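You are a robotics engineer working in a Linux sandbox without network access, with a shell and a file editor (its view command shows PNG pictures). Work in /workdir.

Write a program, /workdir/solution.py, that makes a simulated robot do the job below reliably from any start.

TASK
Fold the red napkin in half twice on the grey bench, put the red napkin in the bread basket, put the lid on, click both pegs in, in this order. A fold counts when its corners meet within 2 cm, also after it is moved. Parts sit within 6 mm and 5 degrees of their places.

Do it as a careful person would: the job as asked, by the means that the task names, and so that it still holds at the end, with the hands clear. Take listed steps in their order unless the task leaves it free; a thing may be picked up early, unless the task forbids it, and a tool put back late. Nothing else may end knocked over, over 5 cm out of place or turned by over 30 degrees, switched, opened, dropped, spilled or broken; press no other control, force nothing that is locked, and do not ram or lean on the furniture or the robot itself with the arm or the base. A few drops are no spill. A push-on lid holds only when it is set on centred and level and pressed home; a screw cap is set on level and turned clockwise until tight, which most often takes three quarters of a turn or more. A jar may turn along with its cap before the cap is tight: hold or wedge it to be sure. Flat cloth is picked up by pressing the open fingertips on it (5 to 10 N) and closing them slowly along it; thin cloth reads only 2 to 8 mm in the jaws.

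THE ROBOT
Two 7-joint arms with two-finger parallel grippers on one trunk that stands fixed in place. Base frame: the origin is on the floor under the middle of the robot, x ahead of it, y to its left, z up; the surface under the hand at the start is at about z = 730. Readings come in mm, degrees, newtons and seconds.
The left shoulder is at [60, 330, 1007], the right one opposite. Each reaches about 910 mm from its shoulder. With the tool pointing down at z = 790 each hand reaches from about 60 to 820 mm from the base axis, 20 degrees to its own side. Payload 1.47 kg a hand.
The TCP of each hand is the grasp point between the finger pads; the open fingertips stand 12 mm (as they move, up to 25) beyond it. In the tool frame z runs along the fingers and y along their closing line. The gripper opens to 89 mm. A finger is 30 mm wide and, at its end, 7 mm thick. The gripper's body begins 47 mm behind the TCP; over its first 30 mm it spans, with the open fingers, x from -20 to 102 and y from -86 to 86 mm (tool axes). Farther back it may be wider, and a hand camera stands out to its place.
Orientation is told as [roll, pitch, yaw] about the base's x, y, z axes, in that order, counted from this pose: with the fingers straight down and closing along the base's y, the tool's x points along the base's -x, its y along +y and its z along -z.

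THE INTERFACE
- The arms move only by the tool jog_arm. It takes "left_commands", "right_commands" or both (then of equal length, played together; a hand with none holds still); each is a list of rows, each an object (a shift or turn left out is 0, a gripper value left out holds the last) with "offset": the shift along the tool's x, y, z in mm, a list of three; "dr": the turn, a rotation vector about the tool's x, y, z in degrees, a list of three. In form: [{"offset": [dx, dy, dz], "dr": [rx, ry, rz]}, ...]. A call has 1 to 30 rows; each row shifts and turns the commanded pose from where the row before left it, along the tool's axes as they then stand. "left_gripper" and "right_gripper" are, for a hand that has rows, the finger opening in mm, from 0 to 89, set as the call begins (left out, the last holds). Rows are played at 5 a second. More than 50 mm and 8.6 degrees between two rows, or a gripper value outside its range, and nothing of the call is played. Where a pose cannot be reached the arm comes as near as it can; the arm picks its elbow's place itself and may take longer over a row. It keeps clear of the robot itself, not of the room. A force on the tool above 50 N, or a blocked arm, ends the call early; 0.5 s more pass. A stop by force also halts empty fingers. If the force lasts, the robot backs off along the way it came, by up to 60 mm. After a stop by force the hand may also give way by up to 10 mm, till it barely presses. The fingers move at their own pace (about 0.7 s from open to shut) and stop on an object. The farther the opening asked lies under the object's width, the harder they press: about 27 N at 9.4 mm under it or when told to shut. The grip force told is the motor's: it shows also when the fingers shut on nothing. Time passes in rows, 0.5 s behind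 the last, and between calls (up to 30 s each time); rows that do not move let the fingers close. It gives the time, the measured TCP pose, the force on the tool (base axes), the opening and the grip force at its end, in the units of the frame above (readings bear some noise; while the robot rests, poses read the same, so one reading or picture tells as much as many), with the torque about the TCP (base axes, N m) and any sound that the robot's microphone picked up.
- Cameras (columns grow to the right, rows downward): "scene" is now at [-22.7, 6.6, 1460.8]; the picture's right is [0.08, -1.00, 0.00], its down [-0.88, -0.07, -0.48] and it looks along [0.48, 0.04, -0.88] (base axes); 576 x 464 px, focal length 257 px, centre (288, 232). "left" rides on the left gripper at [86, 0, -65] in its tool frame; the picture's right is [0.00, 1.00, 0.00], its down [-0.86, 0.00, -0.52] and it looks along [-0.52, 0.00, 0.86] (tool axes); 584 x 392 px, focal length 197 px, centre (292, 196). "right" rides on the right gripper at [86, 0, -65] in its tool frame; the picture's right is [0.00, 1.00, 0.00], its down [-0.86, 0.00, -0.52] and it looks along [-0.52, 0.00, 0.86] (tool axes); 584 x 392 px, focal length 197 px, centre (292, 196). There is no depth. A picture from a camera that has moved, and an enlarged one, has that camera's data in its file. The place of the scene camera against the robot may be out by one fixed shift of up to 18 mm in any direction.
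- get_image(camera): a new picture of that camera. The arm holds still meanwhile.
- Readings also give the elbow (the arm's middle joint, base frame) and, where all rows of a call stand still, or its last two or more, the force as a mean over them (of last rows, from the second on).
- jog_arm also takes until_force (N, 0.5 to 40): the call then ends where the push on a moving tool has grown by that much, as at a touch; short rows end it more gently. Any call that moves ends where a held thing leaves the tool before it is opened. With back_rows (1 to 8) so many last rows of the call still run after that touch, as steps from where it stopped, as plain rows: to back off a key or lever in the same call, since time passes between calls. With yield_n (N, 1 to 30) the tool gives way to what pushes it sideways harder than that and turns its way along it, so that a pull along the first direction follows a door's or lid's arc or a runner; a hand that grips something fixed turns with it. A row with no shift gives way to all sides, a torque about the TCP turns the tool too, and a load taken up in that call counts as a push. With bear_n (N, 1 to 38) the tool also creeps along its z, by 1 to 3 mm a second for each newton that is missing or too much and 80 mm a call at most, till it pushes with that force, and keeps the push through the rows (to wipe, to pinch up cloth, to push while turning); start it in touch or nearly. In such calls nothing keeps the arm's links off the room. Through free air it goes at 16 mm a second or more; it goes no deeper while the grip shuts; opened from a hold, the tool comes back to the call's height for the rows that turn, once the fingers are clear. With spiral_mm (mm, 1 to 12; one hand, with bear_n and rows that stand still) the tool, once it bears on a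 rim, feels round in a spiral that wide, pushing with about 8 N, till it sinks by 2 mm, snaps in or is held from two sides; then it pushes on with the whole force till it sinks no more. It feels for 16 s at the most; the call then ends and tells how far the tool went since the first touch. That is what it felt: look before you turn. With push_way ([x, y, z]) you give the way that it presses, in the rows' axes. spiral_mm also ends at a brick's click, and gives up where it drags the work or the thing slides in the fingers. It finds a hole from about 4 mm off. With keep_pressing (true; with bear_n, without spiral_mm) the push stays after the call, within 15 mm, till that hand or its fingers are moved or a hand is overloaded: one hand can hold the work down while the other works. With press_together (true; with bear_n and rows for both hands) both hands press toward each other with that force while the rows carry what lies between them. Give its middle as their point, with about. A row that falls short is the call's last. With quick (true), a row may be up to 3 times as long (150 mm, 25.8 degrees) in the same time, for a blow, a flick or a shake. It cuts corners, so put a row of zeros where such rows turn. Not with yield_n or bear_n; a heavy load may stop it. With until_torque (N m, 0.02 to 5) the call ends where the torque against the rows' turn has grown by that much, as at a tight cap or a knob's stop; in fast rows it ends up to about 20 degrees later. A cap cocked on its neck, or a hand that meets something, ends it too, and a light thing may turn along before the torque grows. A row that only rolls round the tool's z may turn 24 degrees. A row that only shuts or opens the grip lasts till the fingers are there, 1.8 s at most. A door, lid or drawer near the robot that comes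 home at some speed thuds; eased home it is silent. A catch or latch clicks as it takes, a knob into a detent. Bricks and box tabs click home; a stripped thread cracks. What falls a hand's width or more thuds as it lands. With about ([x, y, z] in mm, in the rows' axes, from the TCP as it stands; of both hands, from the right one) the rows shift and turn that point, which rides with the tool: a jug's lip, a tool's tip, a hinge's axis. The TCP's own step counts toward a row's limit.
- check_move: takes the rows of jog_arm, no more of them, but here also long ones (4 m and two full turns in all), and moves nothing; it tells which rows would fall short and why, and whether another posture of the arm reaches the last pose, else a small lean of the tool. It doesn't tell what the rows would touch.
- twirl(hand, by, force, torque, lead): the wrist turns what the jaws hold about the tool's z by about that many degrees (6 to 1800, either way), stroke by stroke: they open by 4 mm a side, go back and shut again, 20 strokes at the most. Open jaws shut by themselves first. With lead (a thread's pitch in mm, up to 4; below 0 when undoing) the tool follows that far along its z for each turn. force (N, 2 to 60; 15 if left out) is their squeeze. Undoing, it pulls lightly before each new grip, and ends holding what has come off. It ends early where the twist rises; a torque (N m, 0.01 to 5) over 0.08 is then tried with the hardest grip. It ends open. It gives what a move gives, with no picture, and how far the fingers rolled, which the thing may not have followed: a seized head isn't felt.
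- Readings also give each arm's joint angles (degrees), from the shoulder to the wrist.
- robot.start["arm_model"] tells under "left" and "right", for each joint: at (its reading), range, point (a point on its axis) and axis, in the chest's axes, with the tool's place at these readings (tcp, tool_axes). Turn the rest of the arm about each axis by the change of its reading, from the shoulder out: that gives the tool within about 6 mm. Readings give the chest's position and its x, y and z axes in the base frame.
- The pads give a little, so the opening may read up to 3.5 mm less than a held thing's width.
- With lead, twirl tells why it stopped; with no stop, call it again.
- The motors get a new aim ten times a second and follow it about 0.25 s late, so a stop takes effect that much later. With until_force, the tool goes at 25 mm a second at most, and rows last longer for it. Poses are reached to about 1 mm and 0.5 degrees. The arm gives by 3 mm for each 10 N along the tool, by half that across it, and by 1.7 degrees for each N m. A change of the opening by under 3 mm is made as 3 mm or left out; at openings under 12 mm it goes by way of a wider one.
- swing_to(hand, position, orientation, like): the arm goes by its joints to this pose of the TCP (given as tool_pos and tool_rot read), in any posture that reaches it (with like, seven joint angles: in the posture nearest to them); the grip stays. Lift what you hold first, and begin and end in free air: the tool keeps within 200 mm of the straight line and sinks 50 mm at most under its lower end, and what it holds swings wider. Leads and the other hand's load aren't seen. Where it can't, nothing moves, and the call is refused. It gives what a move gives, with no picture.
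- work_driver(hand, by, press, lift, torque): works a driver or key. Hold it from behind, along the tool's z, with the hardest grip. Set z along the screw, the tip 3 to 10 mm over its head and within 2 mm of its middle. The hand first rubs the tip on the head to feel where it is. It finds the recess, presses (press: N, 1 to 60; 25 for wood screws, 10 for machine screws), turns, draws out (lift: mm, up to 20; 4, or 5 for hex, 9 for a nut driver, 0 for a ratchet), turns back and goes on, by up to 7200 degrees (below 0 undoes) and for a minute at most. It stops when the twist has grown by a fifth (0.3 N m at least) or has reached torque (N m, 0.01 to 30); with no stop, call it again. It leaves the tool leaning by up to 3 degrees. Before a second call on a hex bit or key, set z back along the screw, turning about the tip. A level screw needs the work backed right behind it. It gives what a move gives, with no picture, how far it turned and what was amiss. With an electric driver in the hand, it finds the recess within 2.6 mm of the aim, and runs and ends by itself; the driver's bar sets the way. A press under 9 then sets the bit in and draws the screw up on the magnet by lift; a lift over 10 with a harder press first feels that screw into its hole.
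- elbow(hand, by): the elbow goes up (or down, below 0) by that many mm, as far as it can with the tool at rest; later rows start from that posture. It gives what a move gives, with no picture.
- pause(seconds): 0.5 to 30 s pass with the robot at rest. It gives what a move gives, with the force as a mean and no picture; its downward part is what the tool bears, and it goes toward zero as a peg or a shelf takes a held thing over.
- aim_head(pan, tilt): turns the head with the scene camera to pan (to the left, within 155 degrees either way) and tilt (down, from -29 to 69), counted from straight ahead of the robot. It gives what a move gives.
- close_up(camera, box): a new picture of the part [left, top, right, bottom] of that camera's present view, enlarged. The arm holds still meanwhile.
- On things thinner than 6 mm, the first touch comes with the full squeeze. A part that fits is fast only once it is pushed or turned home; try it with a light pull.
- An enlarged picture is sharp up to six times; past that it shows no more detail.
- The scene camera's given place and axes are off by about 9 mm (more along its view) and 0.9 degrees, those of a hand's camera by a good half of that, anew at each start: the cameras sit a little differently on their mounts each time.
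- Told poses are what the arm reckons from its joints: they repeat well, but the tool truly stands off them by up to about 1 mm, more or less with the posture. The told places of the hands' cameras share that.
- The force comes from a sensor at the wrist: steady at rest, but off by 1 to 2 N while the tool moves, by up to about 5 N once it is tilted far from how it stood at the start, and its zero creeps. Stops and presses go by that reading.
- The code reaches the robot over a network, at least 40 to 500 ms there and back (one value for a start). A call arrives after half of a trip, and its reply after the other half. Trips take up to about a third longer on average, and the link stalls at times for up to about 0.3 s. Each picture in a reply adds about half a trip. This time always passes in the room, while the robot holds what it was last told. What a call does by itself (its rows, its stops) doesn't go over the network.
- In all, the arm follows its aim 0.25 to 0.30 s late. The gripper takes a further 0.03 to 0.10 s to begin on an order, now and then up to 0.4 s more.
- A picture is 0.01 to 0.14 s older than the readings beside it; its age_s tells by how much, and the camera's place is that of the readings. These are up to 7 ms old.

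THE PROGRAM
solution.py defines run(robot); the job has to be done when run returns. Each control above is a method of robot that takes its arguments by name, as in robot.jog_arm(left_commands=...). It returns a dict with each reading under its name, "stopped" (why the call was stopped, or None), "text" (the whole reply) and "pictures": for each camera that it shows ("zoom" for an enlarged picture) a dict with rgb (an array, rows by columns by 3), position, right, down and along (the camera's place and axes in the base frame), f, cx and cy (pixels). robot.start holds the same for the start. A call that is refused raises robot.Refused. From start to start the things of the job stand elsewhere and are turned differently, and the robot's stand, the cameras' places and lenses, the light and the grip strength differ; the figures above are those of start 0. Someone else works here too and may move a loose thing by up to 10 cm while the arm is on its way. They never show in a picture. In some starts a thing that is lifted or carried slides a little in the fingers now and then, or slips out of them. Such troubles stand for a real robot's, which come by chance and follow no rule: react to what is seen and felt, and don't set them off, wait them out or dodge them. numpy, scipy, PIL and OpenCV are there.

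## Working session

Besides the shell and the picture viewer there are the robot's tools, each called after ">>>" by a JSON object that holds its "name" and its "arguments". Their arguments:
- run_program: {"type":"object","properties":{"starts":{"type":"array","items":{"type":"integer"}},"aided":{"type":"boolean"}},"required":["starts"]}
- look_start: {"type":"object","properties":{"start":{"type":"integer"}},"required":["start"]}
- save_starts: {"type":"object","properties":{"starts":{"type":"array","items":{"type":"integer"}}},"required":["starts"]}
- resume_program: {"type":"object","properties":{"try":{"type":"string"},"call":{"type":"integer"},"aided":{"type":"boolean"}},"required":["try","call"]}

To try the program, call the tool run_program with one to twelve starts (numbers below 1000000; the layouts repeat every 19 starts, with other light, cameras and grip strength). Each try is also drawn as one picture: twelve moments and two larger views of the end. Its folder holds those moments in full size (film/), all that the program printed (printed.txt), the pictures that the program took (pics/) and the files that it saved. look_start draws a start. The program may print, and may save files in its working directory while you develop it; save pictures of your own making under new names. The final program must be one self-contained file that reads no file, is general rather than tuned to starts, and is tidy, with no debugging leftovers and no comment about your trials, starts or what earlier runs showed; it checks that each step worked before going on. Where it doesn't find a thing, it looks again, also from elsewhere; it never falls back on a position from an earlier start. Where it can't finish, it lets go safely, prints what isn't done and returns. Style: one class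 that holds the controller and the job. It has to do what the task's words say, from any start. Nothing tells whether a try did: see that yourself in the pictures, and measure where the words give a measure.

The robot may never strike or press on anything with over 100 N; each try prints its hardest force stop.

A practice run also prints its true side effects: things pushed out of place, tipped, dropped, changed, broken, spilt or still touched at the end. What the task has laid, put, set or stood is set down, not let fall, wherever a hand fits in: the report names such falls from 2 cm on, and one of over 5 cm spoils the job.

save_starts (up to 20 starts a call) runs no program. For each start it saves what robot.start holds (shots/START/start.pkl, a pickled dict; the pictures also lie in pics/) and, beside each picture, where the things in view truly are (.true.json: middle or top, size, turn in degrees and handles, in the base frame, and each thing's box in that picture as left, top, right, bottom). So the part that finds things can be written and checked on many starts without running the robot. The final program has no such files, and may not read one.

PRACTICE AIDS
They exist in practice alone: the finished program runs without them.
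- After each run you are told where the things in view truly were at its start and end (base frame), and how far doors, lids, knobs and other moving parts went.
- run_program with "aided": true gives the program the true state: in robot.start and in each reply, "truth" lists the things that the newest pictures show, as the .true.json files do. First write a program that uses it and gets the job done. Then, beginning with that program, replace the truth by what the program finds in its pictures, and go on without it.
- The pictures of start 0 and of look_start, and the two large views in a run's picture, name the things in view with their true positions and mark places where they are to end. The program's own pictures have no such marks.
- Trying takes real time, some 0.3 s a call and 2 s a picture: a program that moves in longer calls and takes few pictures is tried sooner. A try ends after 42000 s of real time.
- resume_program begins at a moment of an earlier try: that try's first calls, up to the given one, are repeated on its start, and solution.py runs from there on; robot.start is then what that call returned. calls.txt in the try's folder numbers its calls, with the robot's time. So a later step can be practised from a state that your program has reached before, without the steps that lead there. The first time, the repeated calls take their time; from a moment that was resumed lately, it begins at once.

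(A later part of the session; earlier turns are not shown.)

View /workdir/view/m.png

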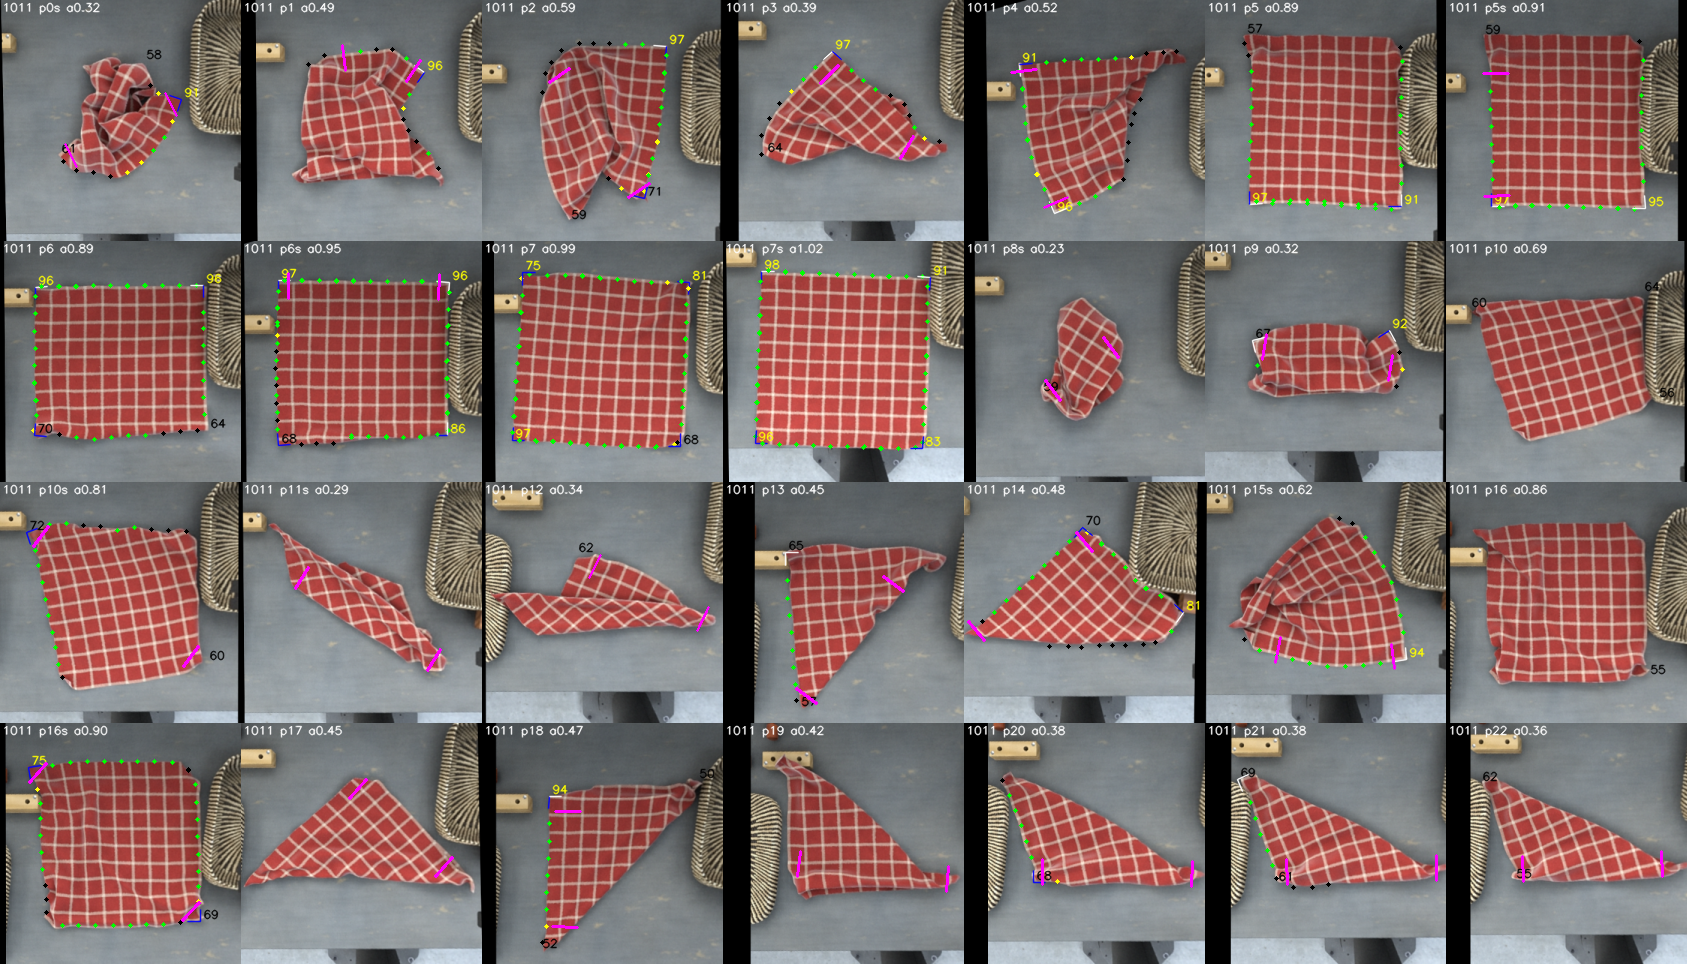

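```bash
cd /workdir; wc -l src/*.py; cat src/a_geometry.py src/a_hand.py
```

```text
   223 src/a_geometry.py
    79 src/a_hand.py
   137 src/b_things.py
   258 src/c_cloth.py
   347 src/d_control.py
   314 src/e_rigid.py
   435 src/f_cloth.py
   142 src/g_job.py
  1935 total
"""Fold the napkin twice, lay it in the bread basket, put the lid on and click both pegs in."""
from types import SimpleNamespace

import cv2
import numpy as np
from scipy import ndimage, spatial
from scipy.optimize import least_squares
from scipy.spatial.transform import Rotation

# The robot (mm). Hand poses are those of the tip of the closed fingers.
HANDS = ('left', 'right')
SIDE = {'left': 1, 'right': -1}
SHOULDER = {'left': np.array([60., 330, 1007]), 'right': np.array([60., -330, 1007])}
TIP = 25.
ARM_REACH, ARM_SPAN, WRIST_BACK, WRIST_ASIDE = 634., 405., 272., 76.
TOOL_DOWN = np.diag([-1., 1, -1])
CAMERA_PLACE = np.array([86.4, 0, -89.7])
CAMERA_AXES = np.array([[0, -.8562, -.5166], [1, 0, 0], [0, -.5166, .8562]])
CAMERA_TILT = 31.1
PAD_HALF, PAD_SHORT = 15., 13.
BEND = .45
FREE_ROWS = 0.15
UP = np.array([0., 0, 1])

# The bench and the things on it (mm).
BENCH_Z, BENCH_DEPTH, BENCH_HALF = 730., 600., 640.
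SILL_OUT, SILL_LOW = 32., 905.
HOLE_OUT, BASKET_HOLE, LID_HOLE, BASKET_INNER = 145., 4.5, 6.7, 110.
BLOCK_TOP, TAB_TOP, LID_TOP, KNOB_MIDDLE, RACK_TOP = 34., 5., 59., 44., 25.
PEG_RADIUS, PEG_LENGTH, PEG_TOP = 10.5, 46., 66.5
KNOB_GRIP, PIN_GRIP, HEAD_GRIP = 34., 19., 14.
NAPKIN, CHECK, STRIPE = 340., 34., 6.
FIRST_FOLD, RIDGE, GUIDE, DRAW, RIDGE_GAP, SCOOP, STACK = 60., 47., 22., 22., 128., 33., 2.3


# ---------------------------------------------------------------- geometry

def vec(*parts):
    return np.array(parts, float)


def norm(v):
    return float(np.linalg.norm(v))


def unit(v):
    return np.asarray(v, float) / max(norm(v), 1e-9)


def at(p, height=0.):
    """The point that lies so high over the bench at p."""
    return vec(p[0], p[1], BENCH_Z + height)


def heading(degrees):
    return vec(np.cos(np.radians(degrees)), np.sin(np.radians(degrees)), 0)


def bearing(v):
    return float(np.degrees(np.arctan2(v[1], v[0])))


def across(v):
    return vec(-v[1], v[0], 0)


def wrap(degrees, period=360.):
    return (degrees + period / 2) % period - period / 2


def spin(degrees):
    """The matrix of a rotation vector given in degrees."""
    return Rotation.from_rotvec(np.radians(degrees)).as_matrix()


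def tool_axes(yaw, lean=(0, 0, 0)):
    """Tool axes for a yaw and a lean; the lean is the way, in degrees, that the fingers point."""
    return spin(-across(lean)) @ spin(UP * yaw) @ TOOL_DOWN


def yaw_and_lean(axes):
    z = axes[:, 2]
    lean = unit(vec(z[0], z[1], 0)) * np.degrees(np.arccos(np.clip(-z[2], -1, 1)))
    return bearing(-(spin(across(lean)) @ axes)[:, 0]), lean


def tip_rise(opening):
    """How far the fingertips draw back as the jaws open."""
    return 55 * (1 - np.sqrt(1 - (max(opening / 2 - 8.5, 0) / 55) ** 2))


# ---------------------------------------------------------------- pictures

def make_view(picture, mount=None):
    """A picture with its camera, corrected by the mount error (shift and turn, camera axes)."""
    axes = np.column_stack([picture[k] for k in ('right', 'down', 'along')]).astype(float)
    place = np.array(picture['position'], float)
    if mount is not None:
        place, axes = place + axes @ mount[:3], axes @ spin(mount[3:])
    return SimpleNamespace(rgb=np.asarray(picture['rgb']), place=place, axes=axes, f=picture['f'],
                           centre=vec(picture['cx'], picture['cy']))


def project(view, points):
    d = (np.asarray(points, float) - view.place) @ view.axes
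    return view.centre + view.f * d[..., :2] / np.maximum(d[..., 2:], 1e-6)


def lift_to(view, point, height):
    """Where the sight line through a point meets the level so high over the bench."""
    ray = np.asarray(point, float) - view.place
    return view.place + ray * (BENCH_Z + height - view.place[2]) / ray[..., 2:]


def meeting_point(views, points):
    """Where the sight lines of some views, each through its point, come nearest to each other."""
    rays = [unit(point - view.place) for view, point in zip(views, points)]
    planes = [np.eye(3) - np.outer(ray, ray) for ray in rays]
    return np.linalg.solve(sum(planes), sum(plane @ view.place for plane, view in zip(planes, views)))


def make_grid(centre, half, step):
    """A map of the bench: rows run along x, columns along y."""
    half = np.broadcast_to(half, 2)
    x, y = (centre[k] + np.arange(-half[k], half[k] + step / 2, step) for k in (0, 1))
    return SimpleNamespace(origin=vec(x[0], y[0]), step=step, shape=(len(x), len(y)),
                           xy=np.stack(np.meshgrid(x, y, indexing='ij'), -1))


def cells(grid, points):
    """Row and column of points on a map."""
    return (np.asarray(points, float)[..., :2] - grid.origin) / grid.step


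def sample(grid, image, points, order=1):
    return ndimage.map_coordinates(image, np.moveaxis(cells(grid, points), -1, 0), order=order, mode='nearest')


def top_view(view, grid, height=0.):
    """The picture laid on a level, and the part of that map that it shows clear of the fingers."""
    z = np.broadcast_to(BENCH_Z + np.asarray(height, float), grid.shape)
    uv = project(view, np.dstack([grid.xy, z]))
    rows, columns = view.rgb.shape[:2]
    seen = ((uv[..., 0] > 1) & (uv[..., 0] < columns - 1) & (uv[..., 1] > 1)
            & (uv[..., 1] < min(rows - 1, view.centre[1] + FREE_ROWS * view.f)))
    uv = np.clip(uv - .5, -9, 9999).astype(np.float32)
    return cv2.remap(view.rgb, uv[..., 0], uv[..., 1], cv2.INTER_LINEAR).astype(np.float32), seen


def disc(radius):
    size = 2 * max(int(round(radius)), 1) + 1
    return cv2.getStructuringElement(cv2.MORPH_ELLIPSE, (size, size))


def morph(mask, operation, radius):
    return cv2.morphologyEx(mask.astype(np.uint8), operation, disc(radius)) > 0


def blobs(mask):
    """The connected parts of a mask, largest first."""
    labels, count = ndimage.label(mask)
    sizes = np.bincount(labels.ravel())[1:]
    return [labels == k + 1 for k in np.argsort(-sizes)[:min(count, 25)]]


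def pad_edges(opening):
    """The far edge and the end of each finger pad, with a point on the pad (camera axes)."""
    edges = []
    for y in (-opening / 2, opening / 2):
        middle = (0, y, -PAD_SHORT - 20)
        edges.append([(-PAD_HALF, y, -PAD_SHORT - 5), (-PAD_HALF, y, -PAD_SHORT - 36), middle])
        edges.append([(4 - PAD_HALF, y, -PAD_SHORT), (PAD_HALF - 4, y, -PAD_SHORT), middle])
    return (np.array(edges) - CAMERA_PLACE) @ CAMERA_AXES


def trace_edge(grey, start, end, inside):
    """Points of the straight outline of a dark pad that runs near the line from start to end."""
    normal = across(unit(end - start))[:2]
    normal *= -np.sign(normal @ (inside - start))
    along, offsets = np.linspace(0, 1, 41), np.arange(-60, 60.1, .5)
    points = start + along[:, None, None] * (end - start) + offsets[None, :, None] * normal
    profile = ndimage.map_coordinates(grey, [points[..., 1] - .5, points[..., 0] - .5], order=1, mode='nearest')
    slope = np.gradient(profile, axis=1)
    plain = np.roll(ndimage.maximum_filter1d(abs(slope), 24, axis=1), 22, axis=1) < 1.5
    votes = np.clip(slope / (profile + 12), 0, .03) * plain
    best, track = -1, None
    for slant in range(-20, 21):
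        shifts = np.round((along - .5) * slant).astype(int)
        score = ndimage.gaussian_filter(np.mean([np.roll(v, -s) for v, s in zip(votes, shifts)], 0), 1.)[16:-16]
        if score.max() > best:
            best, track = score.max(), 16 + score.argmax() + shifts
    found = []
    for row, guess in enumerate(track):
        k = guess - 4 + slope[row, guess - 4:guess + 5].argmax()
        before, peak, after = slope[row, k - 1:k + 2]
        if peak > max(.5, before, after):
            found.append(points[row, k] + normal * .25 * (before - after) / (before - 2 * peak + after))
    return np.reshape(found, (-1, 2))


def fit_mount(view, opening):
    """The error of a hand camera's mount from the open fingers in its picture.

    Also gives the fit's miss in pixels, to which each edge that does not show adds one.
    """
    def pixels(points, mount):
        d = (points - mount[:3]) @ spin(mount[3:])
        return view.centre + view.f * d[..., :2] / d[..., 2:]

    def misses(mount):
        lines = pixels(edges, mount)
        parts = [(found - a) @ across(unit(b - a))[:2] for (a, b, _), found in zip(lines, traced)]
        return np.concatenate(parts + [mount[:3] * .07, mount[3:] * .7])

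    edges = pad_edges(opening)
    grey = ndimage.gaussian_filter(view.rgb.mean(2), 1.)
    mount = np.zeros(6)
    for _ in range(3):
        traced = [trace_edge(grey, *line) for line in pixels(edges, mount)]
        traced = [found if len(found) >= 20 else found[:0] for found in traced]
        mount = least_squares(misses, mount, loss='soft_l1', f_scale=.3).x
    hidden = sum(not len(found) for found in traced)
    return mount, hidden + (float(np.percentile(abs(misses(mount)[:-6]), 70)) if hidden < 2 else 0)


# ---------------------------------------------------------------- the hand's shape and reach

def make_pose(tip, yaw, lean=(0, 0, 0)):
    return SimpleNamespace(tip=vec(*tip), yaw=float(yaw), lean=vec(*lean), axes=tool_axes(yaw, lean))


def shifted(pose, shift):
    return make_pose(pose.tip + shift, pose.yaw, pose.lean)


def between(a, b, share):
    return make_pose(a.tip + share * (b.tip - a.tip), a.yaw + share * (b.yaw - a.yaw), a.lean + share * (b.lean - a.lean))


def outward(hand, point):
    return unit(at(point) - at(SHOULDER[hand]))


def hand_for(point):
    return 'left' if point[1] > -70 else 'right'


def wrist_yaw(hand, point, yaw):
    """The same yaw, counted the way that the wrist can roll to it, and its distance from mid range."""
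    middle = bearing(outward(hand, point)) + 180
    return middle + wrap(yaw - middle), abs(wrap(yaw - middle))


def overreach(hand, pose):
    """How far beyond the arm's reach a pose lies (below 0: within)."""
    z, arm = pose.axes[:, 2], pose.tip - SHOULDER[hand]
    return norm(arm - WRIST_BACK * z - WRIST_ASIDE * unit(arm - z * (arm @ z))) - ARM_REACH


def cramp(hand, pose):
    """By how much a pose lies too near to the shoulder (below 0: not)."""
    return -overreach(hand, pose) - ARM_SPAN


def lean_apart(gap):
    """By how many degrees two hands lean away from each other when their tips are so near."""
    return float(np.clip(.25 * (185 - gap), 0, 20))


def fingertips(pose, opening):
    """The corners of both fingertips."""
    corners = [(x, side * y, -tip_rise(opening)) for x in (-PAD_HALF, PAD_HALF) for side in (-1, 1)
               for y in (opening / 2, opening / 2 + 7)]
    return pose.tip + np.array(corners) @ pose.axes.T


def skimming(pose, opening, gap):
    """The pose raised till its lowest fingertip is so far over the level of its tip."""
    return shifted(pose, UP * (gap + pose.tip[2] - fingertips(pose, opening)[:, 2].min()))


def hull(pose, opening):
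    """Points on the outside of a hand; the first eight are the fingertips."""
    links = [(x, side * (52 + .39 * opening) * share, z) for x in (-12, 12) for side in (-1, 1)
             for z, share in ((-45, .66), (-70, 1))]
    palm = [(x, y, z) for x in (-24, 34) for y in (-50, 50) for z in range(-72, -180, -25)]
    camera = [(x, y, z) for x, z in ((85, -88), (111, -110), (98, -126)) for y in (-16, 16)]
    box = [(-56, y, z) for y in (-19, 19) for z in (-105, -126, -147)]
    wrist = [(*((56 if z == -190 else 40) * heading(a)[:2]), z) for a in range(0, 360, 45) for z in range(-190, -330, -22)]
    return np.vstack([fingertips(pose, opening), pose.tip + np.array(links + palm + camera + box + wrist) @ pose.axes.T])


def box_distance(points, centre, yaw, half, rounding=0.):
    """The distance of points from a box that lies on the bench (below 0: inside)."""
    d = (np.asarray(points, float)[..., :2] - centre[:2]) @ np.column_stack([heading(yaw), heading(yaw + 90)])[:2]
    q = abs(d) - vec(*half) + rounding
    return np.linalg.norm(np.maximum(q, 0), axis=-1) + np.minimum(q.max(-1), 0) - rounding


def weave_distance(points, thing):
    return np.minimum(box_distance(points, thing.centre, thing.yaw, (thing.half, thing.half), 35),
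                      box_distance(points, thing.centre, thing.yaw, (HOLE_OUT + 14, 17)))
```

```bash
cd /workdir; cat src/f_cloth.py
```

```text
    # ------------------------------------------------------------ room for the napkin

    def plan_zone(self):
        """Choose where the napkin is spread, between the basket and the lid, and the way in which it enters the basket."""
        xy, near = self.bench_grid(4.).xy.reshape(-1, 2), self.wall - BENCH_DEPTH
        right = xy[weave_distance(xy, self.basket) < 0, 1].max()
        left = xy[weave_distance(xy, self.lid) < 0, 1].min()
        x, y = max(near + 185, 370 + near / 2), max(right + 195, min(0, left - 230))
        if self.rack and self.rack.centre[1] - 46 < y + 195:
            y = max(self.rack.centre[1] - 241, (right + self.rack.centre[1] - 46) / 2)
        self.zone = at((x, y))
        entries = [heading(self.basket.yaw + turn) for turn in (0, 90, 180, 270)]
        approach = lambda entry: np.array([self.basket.centre - u * entry + v * across(entry)
                                           for u in range(190, 370, 15) for v in range(-90, 91, 15)])
        self.entry = min(entries, key=lambda entry: norm(approach(entry).mean(0) - self.zone) + self.off_bench(approach(entry)))
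        self.lane = np.vstack([xy[(abs(xy[:, 1] - y) < 205) & (xy[:, 0] < x + 270)][::7], approach(self.entry)[:, :2]])

    def off_bench(self, points):
        """By how much points come too near to the bench's edge or to the wall."""
        return max(0, self.wall - BENCH_DEPTH + 15 - points[:, 0].min(), points[:, 0].max() - self.wall + 15)

    def view_napkin(self):
        """Map the napkin from above, wherever it lies."""
        centre = at(self.heap.mean(0)) if len(self.heap) else self.zone
        for _ in range(3):
            hand = hand_for(centre)
            other = HANDS[hand == 'left']
            self.travel({hand: self.viewpoint(hand, centre, 480), other: self.rest_pose(other)}, settle=2)
            view, grid = self.picture(hand, centre, 245), make_grid(centre, (290, 250), 1.2)
            napkin = map_napkin(view, grid)
            if napkin and napkin.whole:
                self.heap = grid.xy[napkin.mask][::40]
                self.note_pegs(view, grid)
                self.check_weaves(view, napkin)
                return napkin
            points = find_napkin(self.picture(hand), self.bench_grid())
            if not len(points):
                break
            centre = at((points.min(0) + points.max(0)) / 2)
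        raise RuntimeError('the napkin is not seen')

    def clear_zone(self, napkin):
        """Move one thing that is in the napkin's way, if there is any. Gives whether there was."""
        if weave_distance(self.lane, self.lid).min() < 0:
            spot = self.free_spot(['left'], 168, lambda xy: np.linalg.norm(xy - self.lid.centre[:2], axis=1), [self.lid], 135, 170)
            if spot is not None:
                self.measure_lid('left')
                self.carry_lid('left', spot)
                return True
        room = lambda peg, points: np.linalg.norm(points - peg.centre[:2], axis=1).min()
        pegs = [peg for peg in self.pegs if room(peg, self.lane) < 35 or room(peg, self.heap) < 50]
        if not pegs:
            return self.seek_peg(napkin)
        peg = max(pegs, key=lambda peg: room(peg, self.heap))
        if room(peg, self.heap) < 32:
            self.uncover(napkin, peg)
            return True
        hand = 'left' if norm((peg.centre - SHOULDER['left'])[:2]) < 690 or peg.centre[1] > 0 else 'right'
        peg = self.examine(hand, peg)
        if not peg.whole:
            self.lay_peg(hand, peg)
            return True
        spot = self.free_spot([hand], 48, lambda xy: np.linalg.norm(xy - peg.centre[:2], axis=1), [peg], 80, 150)
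        if spot is None:
            raise RuntimeError('there is no room for a peg')
        self.move_peg(hand, peg, spot)
        return True

    def seek_peg(self, napkin):
        """If a peg is missing from the map, look for it on the bench and then under the napkin. Gives whether it did."""
        if len(self.pegs) > 1 or self.searches > 3:
            return False
        self.searches += 1
        self.survey((-50, 40)[self.searches % 2])
        if sum(peg.whole for peg in self.pegs) < 2:
            distance = lambda xy, point: np.linalg.norm(xy - point[:2], axis=1)
            spot = self.free_spot(HANDS, 110, lambda xy: .3 * distance(xy, self.zone) - np.minimum(distance(xy, napkin.centre), 260),
                                  edge=130, back=220, for_napkin=True)
            self.shift_napkin(napkin, self.zone if spot is None else spot)
        return True

    def uncover(self, napkin, peg):
        """Lift the napkin off a peg that it touches."""
        away = unit(napkin.centre - at(peg.centre))
        inner = self.heap[np.linalg.norm(self.heap - peg.centre[:2], axis=1) > 55]
        place = at(inner[np.argmin(np.linalg.norm(inner - (peg.centre + 45 * away)[:2], axis=1))])
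        hand = 'left' if place[1] > -20 else 'right'
        pose = min((self.cloth_pose(hand, place, bearing(away) + turn) for turn in (0, 180)), key=lambda pose: self.strain(hand, pose, 50))
        self.make_room(hand, place)
        self.pinch({hand: pose}, 50, 8)
        pull = 95 * away
        pull[0] = max(pull[0], min(0, self.wall - BENCH_DEPTH + 150 - place[0]))
        self.go({hand: [shifted(pose, UP * height + share * pull) for height, share in ((60, .25), (60, .9), (25, 1))]}, step=25.)
        self.let_go(hand, 60, 90.)

    # ------------------------------------------------------------ holding cloth

    def cloth_pose(self, hand, place, yaw, leans=(), uneven=1.):
        """A pose with both fingertips about level that leans at least as far as each of leans says."""
        pose = self.aim(hand, place, yaw, 50, uneven)
        lean = pose.lean
        for least in leans:
            lean = lean + max(0, norm(least) - lean @ unit(least)) * unit(least)
        return make_pose(place, pose.yaw, lean)

    def press(self, poses, opening, force):
        """Set the fingertips on the napkin and bear on it."""
        low = {hand: skimming(pose, opening, 2) for hand, pose in poses.items()}
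        self.travel({hand: shifted(pose, UP * 22) for hand, pose in low.items()}, grip=opening, height=95.)
        self.move(low, step=6., until_force=force)
        for _ in range(5):
            self.hold(poses, 2, bear_n=force)
            if all(self.force(hand)[2] > force / 2 for hand in poses):
                break

    def pinch(self, poses, opening, force):
        """Press the open fingertips on the napkin and close them along it."""
        self.press(poses, opening, force)
        if self.hold(poses, 1, grip=0, bear_n=force, limit=True):
            self.hold(poses, 1, grip=0, bear_n=force)
        self.taken.update(poses)
        self.move({hand: shifted(self.pose(hand), UP * 12) for hand in poses})
        if not all(.6 < self.opening(hand) < 17 for hand in poses):
            raise RuntimeError('the napkin was not caught')

    def pair_poses(self, centre, height, gap, askew, turn=0., pitch=0., uneven=40.):
        """Both hands side by side about centre, facing along turn, the fingers pitched that way.

        They close across the line between them, cameras outside, but for the turn that askew gives for each.
        """
        ways = {hand: -SIDE[hand] * heading(turn + 90) for hand in HANDS}
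        return {hand: self.cloth_pose(hand, at(centre - way * gap / 2, height), bearing(way) + askew[hand],
                                      [lean_apart(gap) * way, pitch * heading(turn)], uneven) for hand, way in ways.items()}

    def both(self, stations, **options):
        """Take both hands through pairs of poses."""
        self.go({hand: [station[hand] for station in stations] for hand in HANDS}, within=25., **options)

    # ------------------------------------------------------------ spreading the napkin

    def pair_grips(self, holds, inset):
        """Ways for both hands to take two holds, so far inside the edge, with their costs."""
        places = [hold.place if hold.inward is None else hold.place + min(10 + inset, 30) * hold.corner * hold.way + inset * hold.inward
                  for hold in holds]
        line = places[0] - places[1]
        turn, gap = wrap(bearing(line) - 90), norm(line)
        if abs(turn) > 105 or min(place[0] for place in places) < self.wall - BENCH_DEPTH + 15:
            return
        for flipped in [()] + [('left',), ('right',)] * (gap > 225) + [HANDS] * (gap > 290):
            cost, poses, turned, strains = .2 * max(0, abs(turn) - 55) + 3 * len(flipped), {}, {}, []
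            for hand, hold, place in zip(HANDS, holds, places):
                turned[hand] = -SIDE[hand] * 180 * (hand in flipped)
                square, middle = 180 + SIDE[hand] * 90 + turn, bearing(outward(hand, place)) + 180
                bent, most = wrap(bearing(hold.way) - square), np.clip(gap - 110, 15, 65)
                yaw = np.clip(square + np.clip(bent, -most, most) + turned[hand], middle - 160, middle + 160)
                poses[hand] = self.cloth_pose(hand, place, yaw, [lean_apart(gap) * heading(yaw - turned[hand])])
                strains.append(self.strain(hand, shifted(poses[hand], UP * 3), 50))
                cost += .5 * abs(square + bent + turned[hand] - yaw) + strains[-1]
                cost += 3 * max(0, abs(square - turn + turned[hand] - 180 + SIDE[hand] * 30) - 160)
            left, right = (hull(poses[hand], 50) @ unit(line) for hand in HANDS)
            cost += 5 * max(0, 10 - left.min() + right.max())
            spare = sum(min(10 + inset, 30) if hold.corner else 17 for hold in holds)
            if max(strains) < 70:
                yield cost, SimpleNamespace(poses=poses, askew=turned, reach=NAPKIN - 4 - spare, edge=holds[0].inward is not None,
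                                            aside=.3 * (holds[1].beyond - holds[0].beyond))

    def choose_holds(self, napkin, pairs, inset):
        """The best grip on a pair of holds, if any, and the way along x to lay the napkin with the same face down.

        An edge that led the last time is passed over. Chance helps after many passes.
        """
        choices = []
        for merit, holds in sorted(pairs, key=lambda pair: -pair[0])[:25]:
            merit += 20 * (self.passes > 4) * self.chance.random()
            for a, b in (holds, holds[::-1]):
                way = 1 if (napkin.centre - a.place) @ across(a.place - b.place) > 0 else -1
                again = way == self.way and unit(a.place - b.place)[1] > .8
                choices += [(merit - cost - 25 * again, grip, way) for cost, grip in self.pair_grips((a, b), inset)]
        return max(choices, key=lambda choice: choice[0])[1:] if choices else (None, 0)

    def spread(self, napkin, pairs, top_only=False, flip=False):
        """Lift the napkin with both hands, draw it taut and lay it out with a long drag.

        A pinch astride the edge takes all layers there; one that is set inside it takes only the top layer.
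        """
        inset = 38 if top_only else 10
        grip, way = self.choose_holds(napkin, pairs, inset)
        self.passes += 1
        if grip is None:
            return self.shift_napkin(napkin, self.zone)
        gap = norm(grip.poses['left'].tip - grip.poses['right'].tip)
        pair = lambda x, height, gap: self.pair_poses(vec(x, self.zone[1] + grip.aside, 0), height, gap, grip.askew)
        length, far = NAPKIN - 10 + 35 * (gap < 230), min(790, self.wall - 110)
        near = self.wall - BENCH_DEPTH + (20 + inset if grip.edge and gap > 270 else 150)
        way = 1 if far - near < NAPKIN - 30 else -way if flip else way
        end = max(self.zone[0] + (190 if grip.edge else 150) * way, near)
        start, top = np.clip(end - way * (length + 70), 270, far), length + 20
        self.pinch(grip.poses, 50, 8)
        lifted = pair(start, top, gap)
        stations = [{hand: self.hover(hand, self.pose(hand), 50, 0) for hand in HANDS}]
        for share in (.25, .5, .75):
            poses = {hand: between(stations[0][hand], lifted[hand], share) for hand in HANDS}
            apart = poses['left'].tip - poses['right'].tip
            poses = {hand: shifted(pose, SIDE[hand] * (gap * unit(apart) - apart) / 2) for hand, pose in poses.items()}
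            back = max((self.hover(hand, pose, 0, 0).tip - pose.tip for hand, pose in poses.items()), key=norm)
            stations.append({hand: self.hover(hand, shifted(pose, back), 0, 0) for hand, pose in poses.items()})
        self.heap, self.way = self.zone[None, :2], way
        self.both(stations + [lifted], step=35.)
        if gap < grip.reach - 8 and all(self.opening(hand) > .6 for hand in HANDS):
            self.move(pair(start, top, grip.reach + 6), step=10., until_force=3.5)
            gap = min(norm(self.pose('left').tip - self.pose('right').tip) - 3, grip.reach)
        else:
            self.hold(HANDS, 4)
        path = (start + way * 50, top - 35), (start + way * (top - 60), 45), (end, 14)
        self.both([pair(x, height, gap) for x, height in path], step=35.)
        self.hold(HANDS, 1, grip=60)
        self.both([pair(end + way * 10, 70, gap)])
        self.last = 'spread'

    def smooth(self, napkin, way):
        """Press on one edge of the napkin and draw it that way along x, which rolls out what lies folded under it."""
        inner = napkin.grid.xy[morph(napkin.mask, cv2.MORPH_ERODE, 14 / napkin.grid.step)]
        ends = {hand: inner[np.argmax(inner @ vec(way, SIDE[hand] * .5))] for hand in HANDS}
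        line = ends['left'] - ends['right']
        places = {hand: inner[np.argmin(np.linalg.norm(inner - ends[hand] + SIDE[hand] * .12 * line - vec(5 * way, 0), axis=1))] for hand in HANDS}
        line, middle = at(places['left']) - at(places['right']), at(places['left'] + places['right']) * vec(.5, .5, 1)
        goal = middle + vec(100 * way, np.clip(self.zone[1] - napkin.centre[1], -20, 20), 0)
        goal[0] = np.clip(goal[0], max(self.wall - BENCH_DEPTH + 20, 290), min(self.wall - 100, 830))
        pair = lambda middle, line: self.pair_poses(middle, 0, norm(line), dict.fromkeys(HANDS, 0), bearing(line) - 90)
        first, last = pair(middle, line), pair(goal, norm(line) * unit(line * vec(.4, 1, 0)))
        if line[1] < 130 or abs(line[0]) > 90 or any(self.strain(hand, poses[hand], 0) > 30 for poses in (first, last) for hand in HANDS):
            return
        self.press(first, 0, 4)
        self.move({hand: shifted(self.pose(hand), last[hand].tip - first[hand].tip) for hand in HANDS}, step=12., bear_n=4)
        self.go({hand: self.hover(hand, self.pose(hand), 50, 0) for hand in HANDS}, within=25.)
        self.heap = self.zone[None, :2]

    def curl(self, napkin, out):
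        """How high the spread napkin's corner that points along out stands, judged by a second, slanting look."""
        tip = farthest(napkin, out)
        over = tip - 210 * out
        hand = hand_for(over)
        yaw = min((bearing(out) + 90, bearing(out) - 90), key=lambda yaw: wrist_yaw(hand, over, yaw)[1])
        self.make_room(hand, over + vec(0, -SIDE[hand] * 100, 0))
        self.travel({hand: self.viewpoint(hand, over, 190, yaw, 20.)}, settle=2)
        view = self.picture(hand, tip, 80)
        slanted = map_napkin(view, make_grid(tip - 25 * out, 90, 1.2))
        if slanted is None:
            raise RuntimeError("the napkin's corner is not seen")
        slopes = [(tip - place) @ out / (place[2] - BENCH_Z) for place in (view.place, napkin.seen_from)]
        return 2 + (farthest(slanted, out) - tip) @ out / (slopes[0] - slopes[1])

    # ------------------------------------------------------------ folding

    def crowding(self, points):
        """How badly cloth at these points would meet things or leave the bench (0: not at all)."""
        return 4 * max(15 - self.clearance(points).min(), self.off_bench(points))

    def lay_fold(self, poses, wanted, turn, askew, pitch):
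        """Lift the napkin by the ridge that both hands hold, and lay both halves down together.

        The fold leads, against the way turn, and the napkin's middle ends near the place wanted.
        """
        def laid(goal, along, height, share=1.):
            return self.pair_poses(goal - along * heading(turn), height, gap, askew, turn, pitch * share)

        def cost(goal):
            stations = laid(goal, -140, 170, .4), laid(goal, -5, 45), laid(goal, end, low), laid(goal, 95, low, .7)
            return (.1 * norm(goal - wanted) + self.crowding(goal + swept)
                    + sum(self.strain(hand, pose, wide) for poses in stations for hand, pose in poses.items()))

        left, right = (at(poses[hand].tip) for hand in HANDS)
        gap, centre, first = norm(left - right), (left + right) / 2, wrap(bearing(left - right) - 90)
        wide, hang, end = 44 - pitch / 3.5, (NAPKIN - RIDGE) / 2, 88 - RIDGE / 2
        low = max(10, 7 + max(BENCH_Z - hull(pose, wide)[:, 2].min() for pose in laid(wanted, end, 0).values()))
        swept = np.array([u * heading(turn) + v * (gap / 2 + 25) * heading(turn + 90)
                          for u in range(-90, 140, 20) for v in np.linspace(-1, 1, 15)])
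        goal = min((wanted + vec(x, y, 0) for x in range(-100, 61, 20) for y in range(-60, 61, 20)), key=cost)
        start = goal + 140 * heading(turn)
        stations = [self.pair_poses(centre + share * (start - centre), hang + 34, gap, askew, first + share * (turn - first))
                    for share in (0, .33, .67, 1)]
        self.heap = goal[None, :2]
        self.both([{hand: shifted(pose, UP * 100) for hand, pose in poses.items()}] + stations, step=25., settle=4)
        self.hanging()
        path = (-135, hang + 14, .4), (-85, hang - 16, .7), (end - 70, 45), (end - 25, max(30, low)), (end, low)
        self.both([laid(goal, *step) for step in path], step=25.)
        self.hold(HANDS, 1, grip=wide)
        self.both([laid(goal, 95, low, .7), laid(goal, 105, 80, .3)], step=20.)

    def hanging(self):
        if min(self.opening(hand) for hand in HANDS) < .6:
            raise RuntimeError('the napkin slipped out')

    def ridge_poses(self, left, right, askew):
        """Both hands closing across the line through two places on the bench."""
        return self.pair_poses((left + right) / 2, 0, norm(left - right), askew, wrap(bearing(left - right) - 90), uneven=0.)

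    def fold_once(self, line):
        """Pinch up the middle line of the spread napkin and fold it there."""
        askew, self.stripe = {'left': -180, 'right': 0}, line.stripe
        poses = self.ridge_poses(*(line.ends[hand] - 20 * SIDE[hand] * line.way - 1.5 * across(line.way) for hand in HANDS), askew)
        self.pinch(poses, RIDGE, 8)
        self.lay_fold(poses, self.zone + vec(10, 0, 0), FIRST_FOLD, askew, 0)

    def off_middle(self, place, way):
        """How far to the left of a place on its fold the halved napkin's middle lies, by the stripes under the right hand."""
        napkin = map_napkin(self.picture('right', place, 65), make_grid(place, 75, 1.))
        offset = find_stripe(napkin, place, way) - self.stripe if napkin else np.inf
        if abs(offset) > 13:
            raise RuntimeError("the napkin's middle is not where it was seen")
        return offset

    def unpinch(self, height):
        """Set down the ridge that the right hand holds so high, and spread it again."""
        self.move({'right': shifted(self.pose('right'), -UP * height)}, step=4., until_force=6)
        self.hold(['right'], 2, bear_n=10)
        self.hold(['right'], 4, grip=RIDGE, bear_n=10)

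    def pinch_fold(self, pose, way):
        """Pinch both layers of the halved napkin where they are joined; a pinch that takes only one is spread again."""
        for outward_by in (0, 2, -3):
            self.pinch({'right': shifted(pose, -outward_by * way)}, RIDGE, 12)
            if self.opening('right') > 2.6:
                return
            self.unpinch(12)
        raise RuntimeError('only one layer of the napkin was caught')

    def fold_again(self, napkin):
        """Fold the halved napkin across its middle.

        A pinch takes both layers only where they are joined. So the right hand pinches the fold and draws
        it aside, which raises a ridge in both layers. The left fingers, low and a little open, keep that
        ridge on the middle line and then close on it.
        """
        centre, way, _ = bounding_box(napkin, FIRST_FOLD)
        fold, askew = edge_middle(napkin, centre, -way) + 17 * way, dict.fromkeys(HANDS, 0)
        poses = self.ridge_poses(fold + RIDGE_GAP * way, fold, askew)
        self.travel({hand: shifted(pose, UP * 45) for hand, pose in poses.items()}, {'left': GUIDE, 'right': RIDGE}, settle=2)
        middle = self.off_middle(fold, way) * across(way)
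        left, right = skimming(shifted(poses['left'], middle), GUIDE, 5), shifted(poses['right'], middle - 1.5 * across(way))
        self.go({'left': left}, step=12.)
        self.pinch_fold(right, way)
        self.go({'left': [left, shifted(left, -DRAW * way), shifted(left, 2 * UP - DRAW * way)],
                 'right': [shifted(right, 5 * UP - drawn * way) for drawn in (0, DRAW, DRAW)]}, step=8., settle=1)
        self.hold(['left'], 1, grip=0)
        if not 2.45 < self.opening('left') < 8:
            self.let_go('left', RIDGE)
            self.unpinch(5)
            raise RuntimeError('the ridge in the napkin was missed')
        poses = {hand: shifted(pose, middle - DRAW * way) for hand, pose in poses.items()}
        self.taken.update(poses)
        self.lay_fold(poses, self.zone + vec(85, 0, 0), 0, askew, 40)

    # ------------------------------------------------------------ into the basket, and out of it

    def scoop(self, pose, out):
        """Push the napkin's edge up against the inner finger, which stands still at pose.

        The hand tilts as it closes, so that the outer finger stays on the bench. A poor hold is spread again.
        """
        def posed(width):
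            tilt = np.degrees(np.arcsin(STACK / (max(width, 24) + 7)))
            return make_pose(pose.tip + max(width, 6) / 2 * out, pose.yaw, pose.lean - tilt * out)

        def slide(width, step):
            goal = posed(width)
            goal.tip[2] = self.pose('right').tip[2]
            self.move({'right': goal}, step, width, settle=1, bear_n=12)

        self.press({'right': posed(SCOOP + 6)}, SCOOP + 6, 12)
        for width in np.arange(26, SCOOP, 12)[::-1]:
            slide(width, 10.)
        slide(0, 3.)
        self.move({'right': shifted(self.pose('right'), UP * 12)}, settle=1)
        if not 2.2 < self.opening('right') < 15:
            self.move({'right': shifted(self.pose('right'), -UP * 12)}, step=4., until_force=6)
            slide(SCOOP + 6, 5.)
            raise RuntimeError('not all layers of the napkin were caught')
        self.taken['right'] = posed(0)

    def put_napkin(self, napkin):
        """Take the twice folded napkin by its last fold, which holds all layers, and draw it over a side of the basket into it."""
        centre, way, _ = bounding_box(napkin, 0)
        out, basket = -way, self.basket.centre
        self.entry = entry = heading(bearing(self.entry) + wrap(self.basket.yaw - bearing(self.entry), 90))
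        place, turn = edge_middle(napkin, centre, out) - SCOOP * out, wrap(bearing(entry) - bearing(out))
        arm = norm(place - centre)
        easiest = 180 + (bearing(outward('right', place)) + bearing(outward('right', basket)) - turn) / 2
        yaw = easiest + wrap(bearing(out) + 90 - easiest, 180)
        pick, ready = self.cloth_pose('right', place, yaw, uneven=0.), basket - (200 + arm) * entry

        def stations(path):
            return [make_pose(tip, pick.yaw + turned, self.cloth_pose('right', tip, yaw + turned, [lean * entry], 40.).lean)
                    for tip, turned, lean in path]

        def middle(share):
            return centre + 90 * share * (1 - share) * out + share ** 2 * (ready - centre)

        self.make_room('right', place)
        self.scoop(pick, out)
        self.go({'right': stations((at(middle(share) + arm * heading(bearing(out) + share * turn), 22), share * turn, 0)
                                   for share in np.linspace(0, 1, 9))}, step=22.)
        self.heap = basket[None, :2]
        path = (-185, 85, 0), (-110, 95, 0), (-40, 75, 0), (30, 50, 5), (110 - SCOOP, 25, 10), (95 - SCOOP, 10, 10)
        self.go({'right': stations((at(basket + along * entry, height), turn, lean) for along, height, lean in path)}, step=22.)
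        self.let_go('right', 40, 90.)

    def stowed_miss(self):
        """About how far the corners of the napkin in the basket lie from each other."""
        centre = at(self.basket.centre, 10)
        napkin = map_napkin(self.look('right', centre, 170, 400), make_grid(centre, 190, 1.2), 10.)
        inside = napkin and box_distance(napkin.outline, centre, self.basket.yaw, (BASKET_INNER, BASKET_INNER)).max() < 8
        return fold_miss(napkin, -self.entry, 2) if inside else np.inf

    def shift_napkin(self, napkin, goal):
        """Lift the napkin with one hand, also out of the basket, and lay it down about goal."""
        inner = napkin.grid.xy[morph(napkin.mask, cv2.MORPH_ERODE, 12 / napkin.grid.step)][::7]
        depth = box_distance(inner, self.basket.centre, self.basket.yaw, (BASKET_INNER, BASKET_INNER))
        merit = np.minimum(abs(depth + 10), 70) - 20 * (depth > 0) - .1 * np.linalg.norm(inner - napkin.centre[:2], axis=1)
        merit += np.minimum(self.clearance(inner, [self.basket]), 50) + 8 * self.chance.random(len(inner))
        place = at(inner[np.argmax(merit)])
        inside = weave_distance(place, self.basket) < 0
        hand = 'right' if inside or place[1] + goal[1] < 0 else 'left'
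        poses = [self.cloth_pose(hand, at(place, 4 * inside), self.basket.yaw + turn) for turn in (0, 90, 180, 270)]
        pose = min(poses, key=lambda pose: self.strain(hand, shifted(pose, UP * 3), 50, [self.basket] * int(inside))
                   + .1 * max(wrist_yaw(hand, point, pose.yaw)[1] for point in (place, goal)))
        self.make_room(hand, min(place, goal, key=lambda point: SIDE[hand] * point[1]) - vec(0, SIDE[hand] * 60, 0))
        self.pinch({hand: pose}, 50, 8)
        self.taken[hand] = self.cloth_pose(hand, goal, pose.yaw)
        stations = [self.hover(hand, pose, height, 0) for height in (150, 300)]
        stations += [self.aim(hand, at(goal + vec(x, 0, 0), height), pose.yaw) for x, height in ((80, 330), (50, 200), (-70, 18))]
        self.heap = goal[None, :2]
        self.go({hand: stations}, step=30., within=25.)
        self.let_go(hand, 60, 90.)
```

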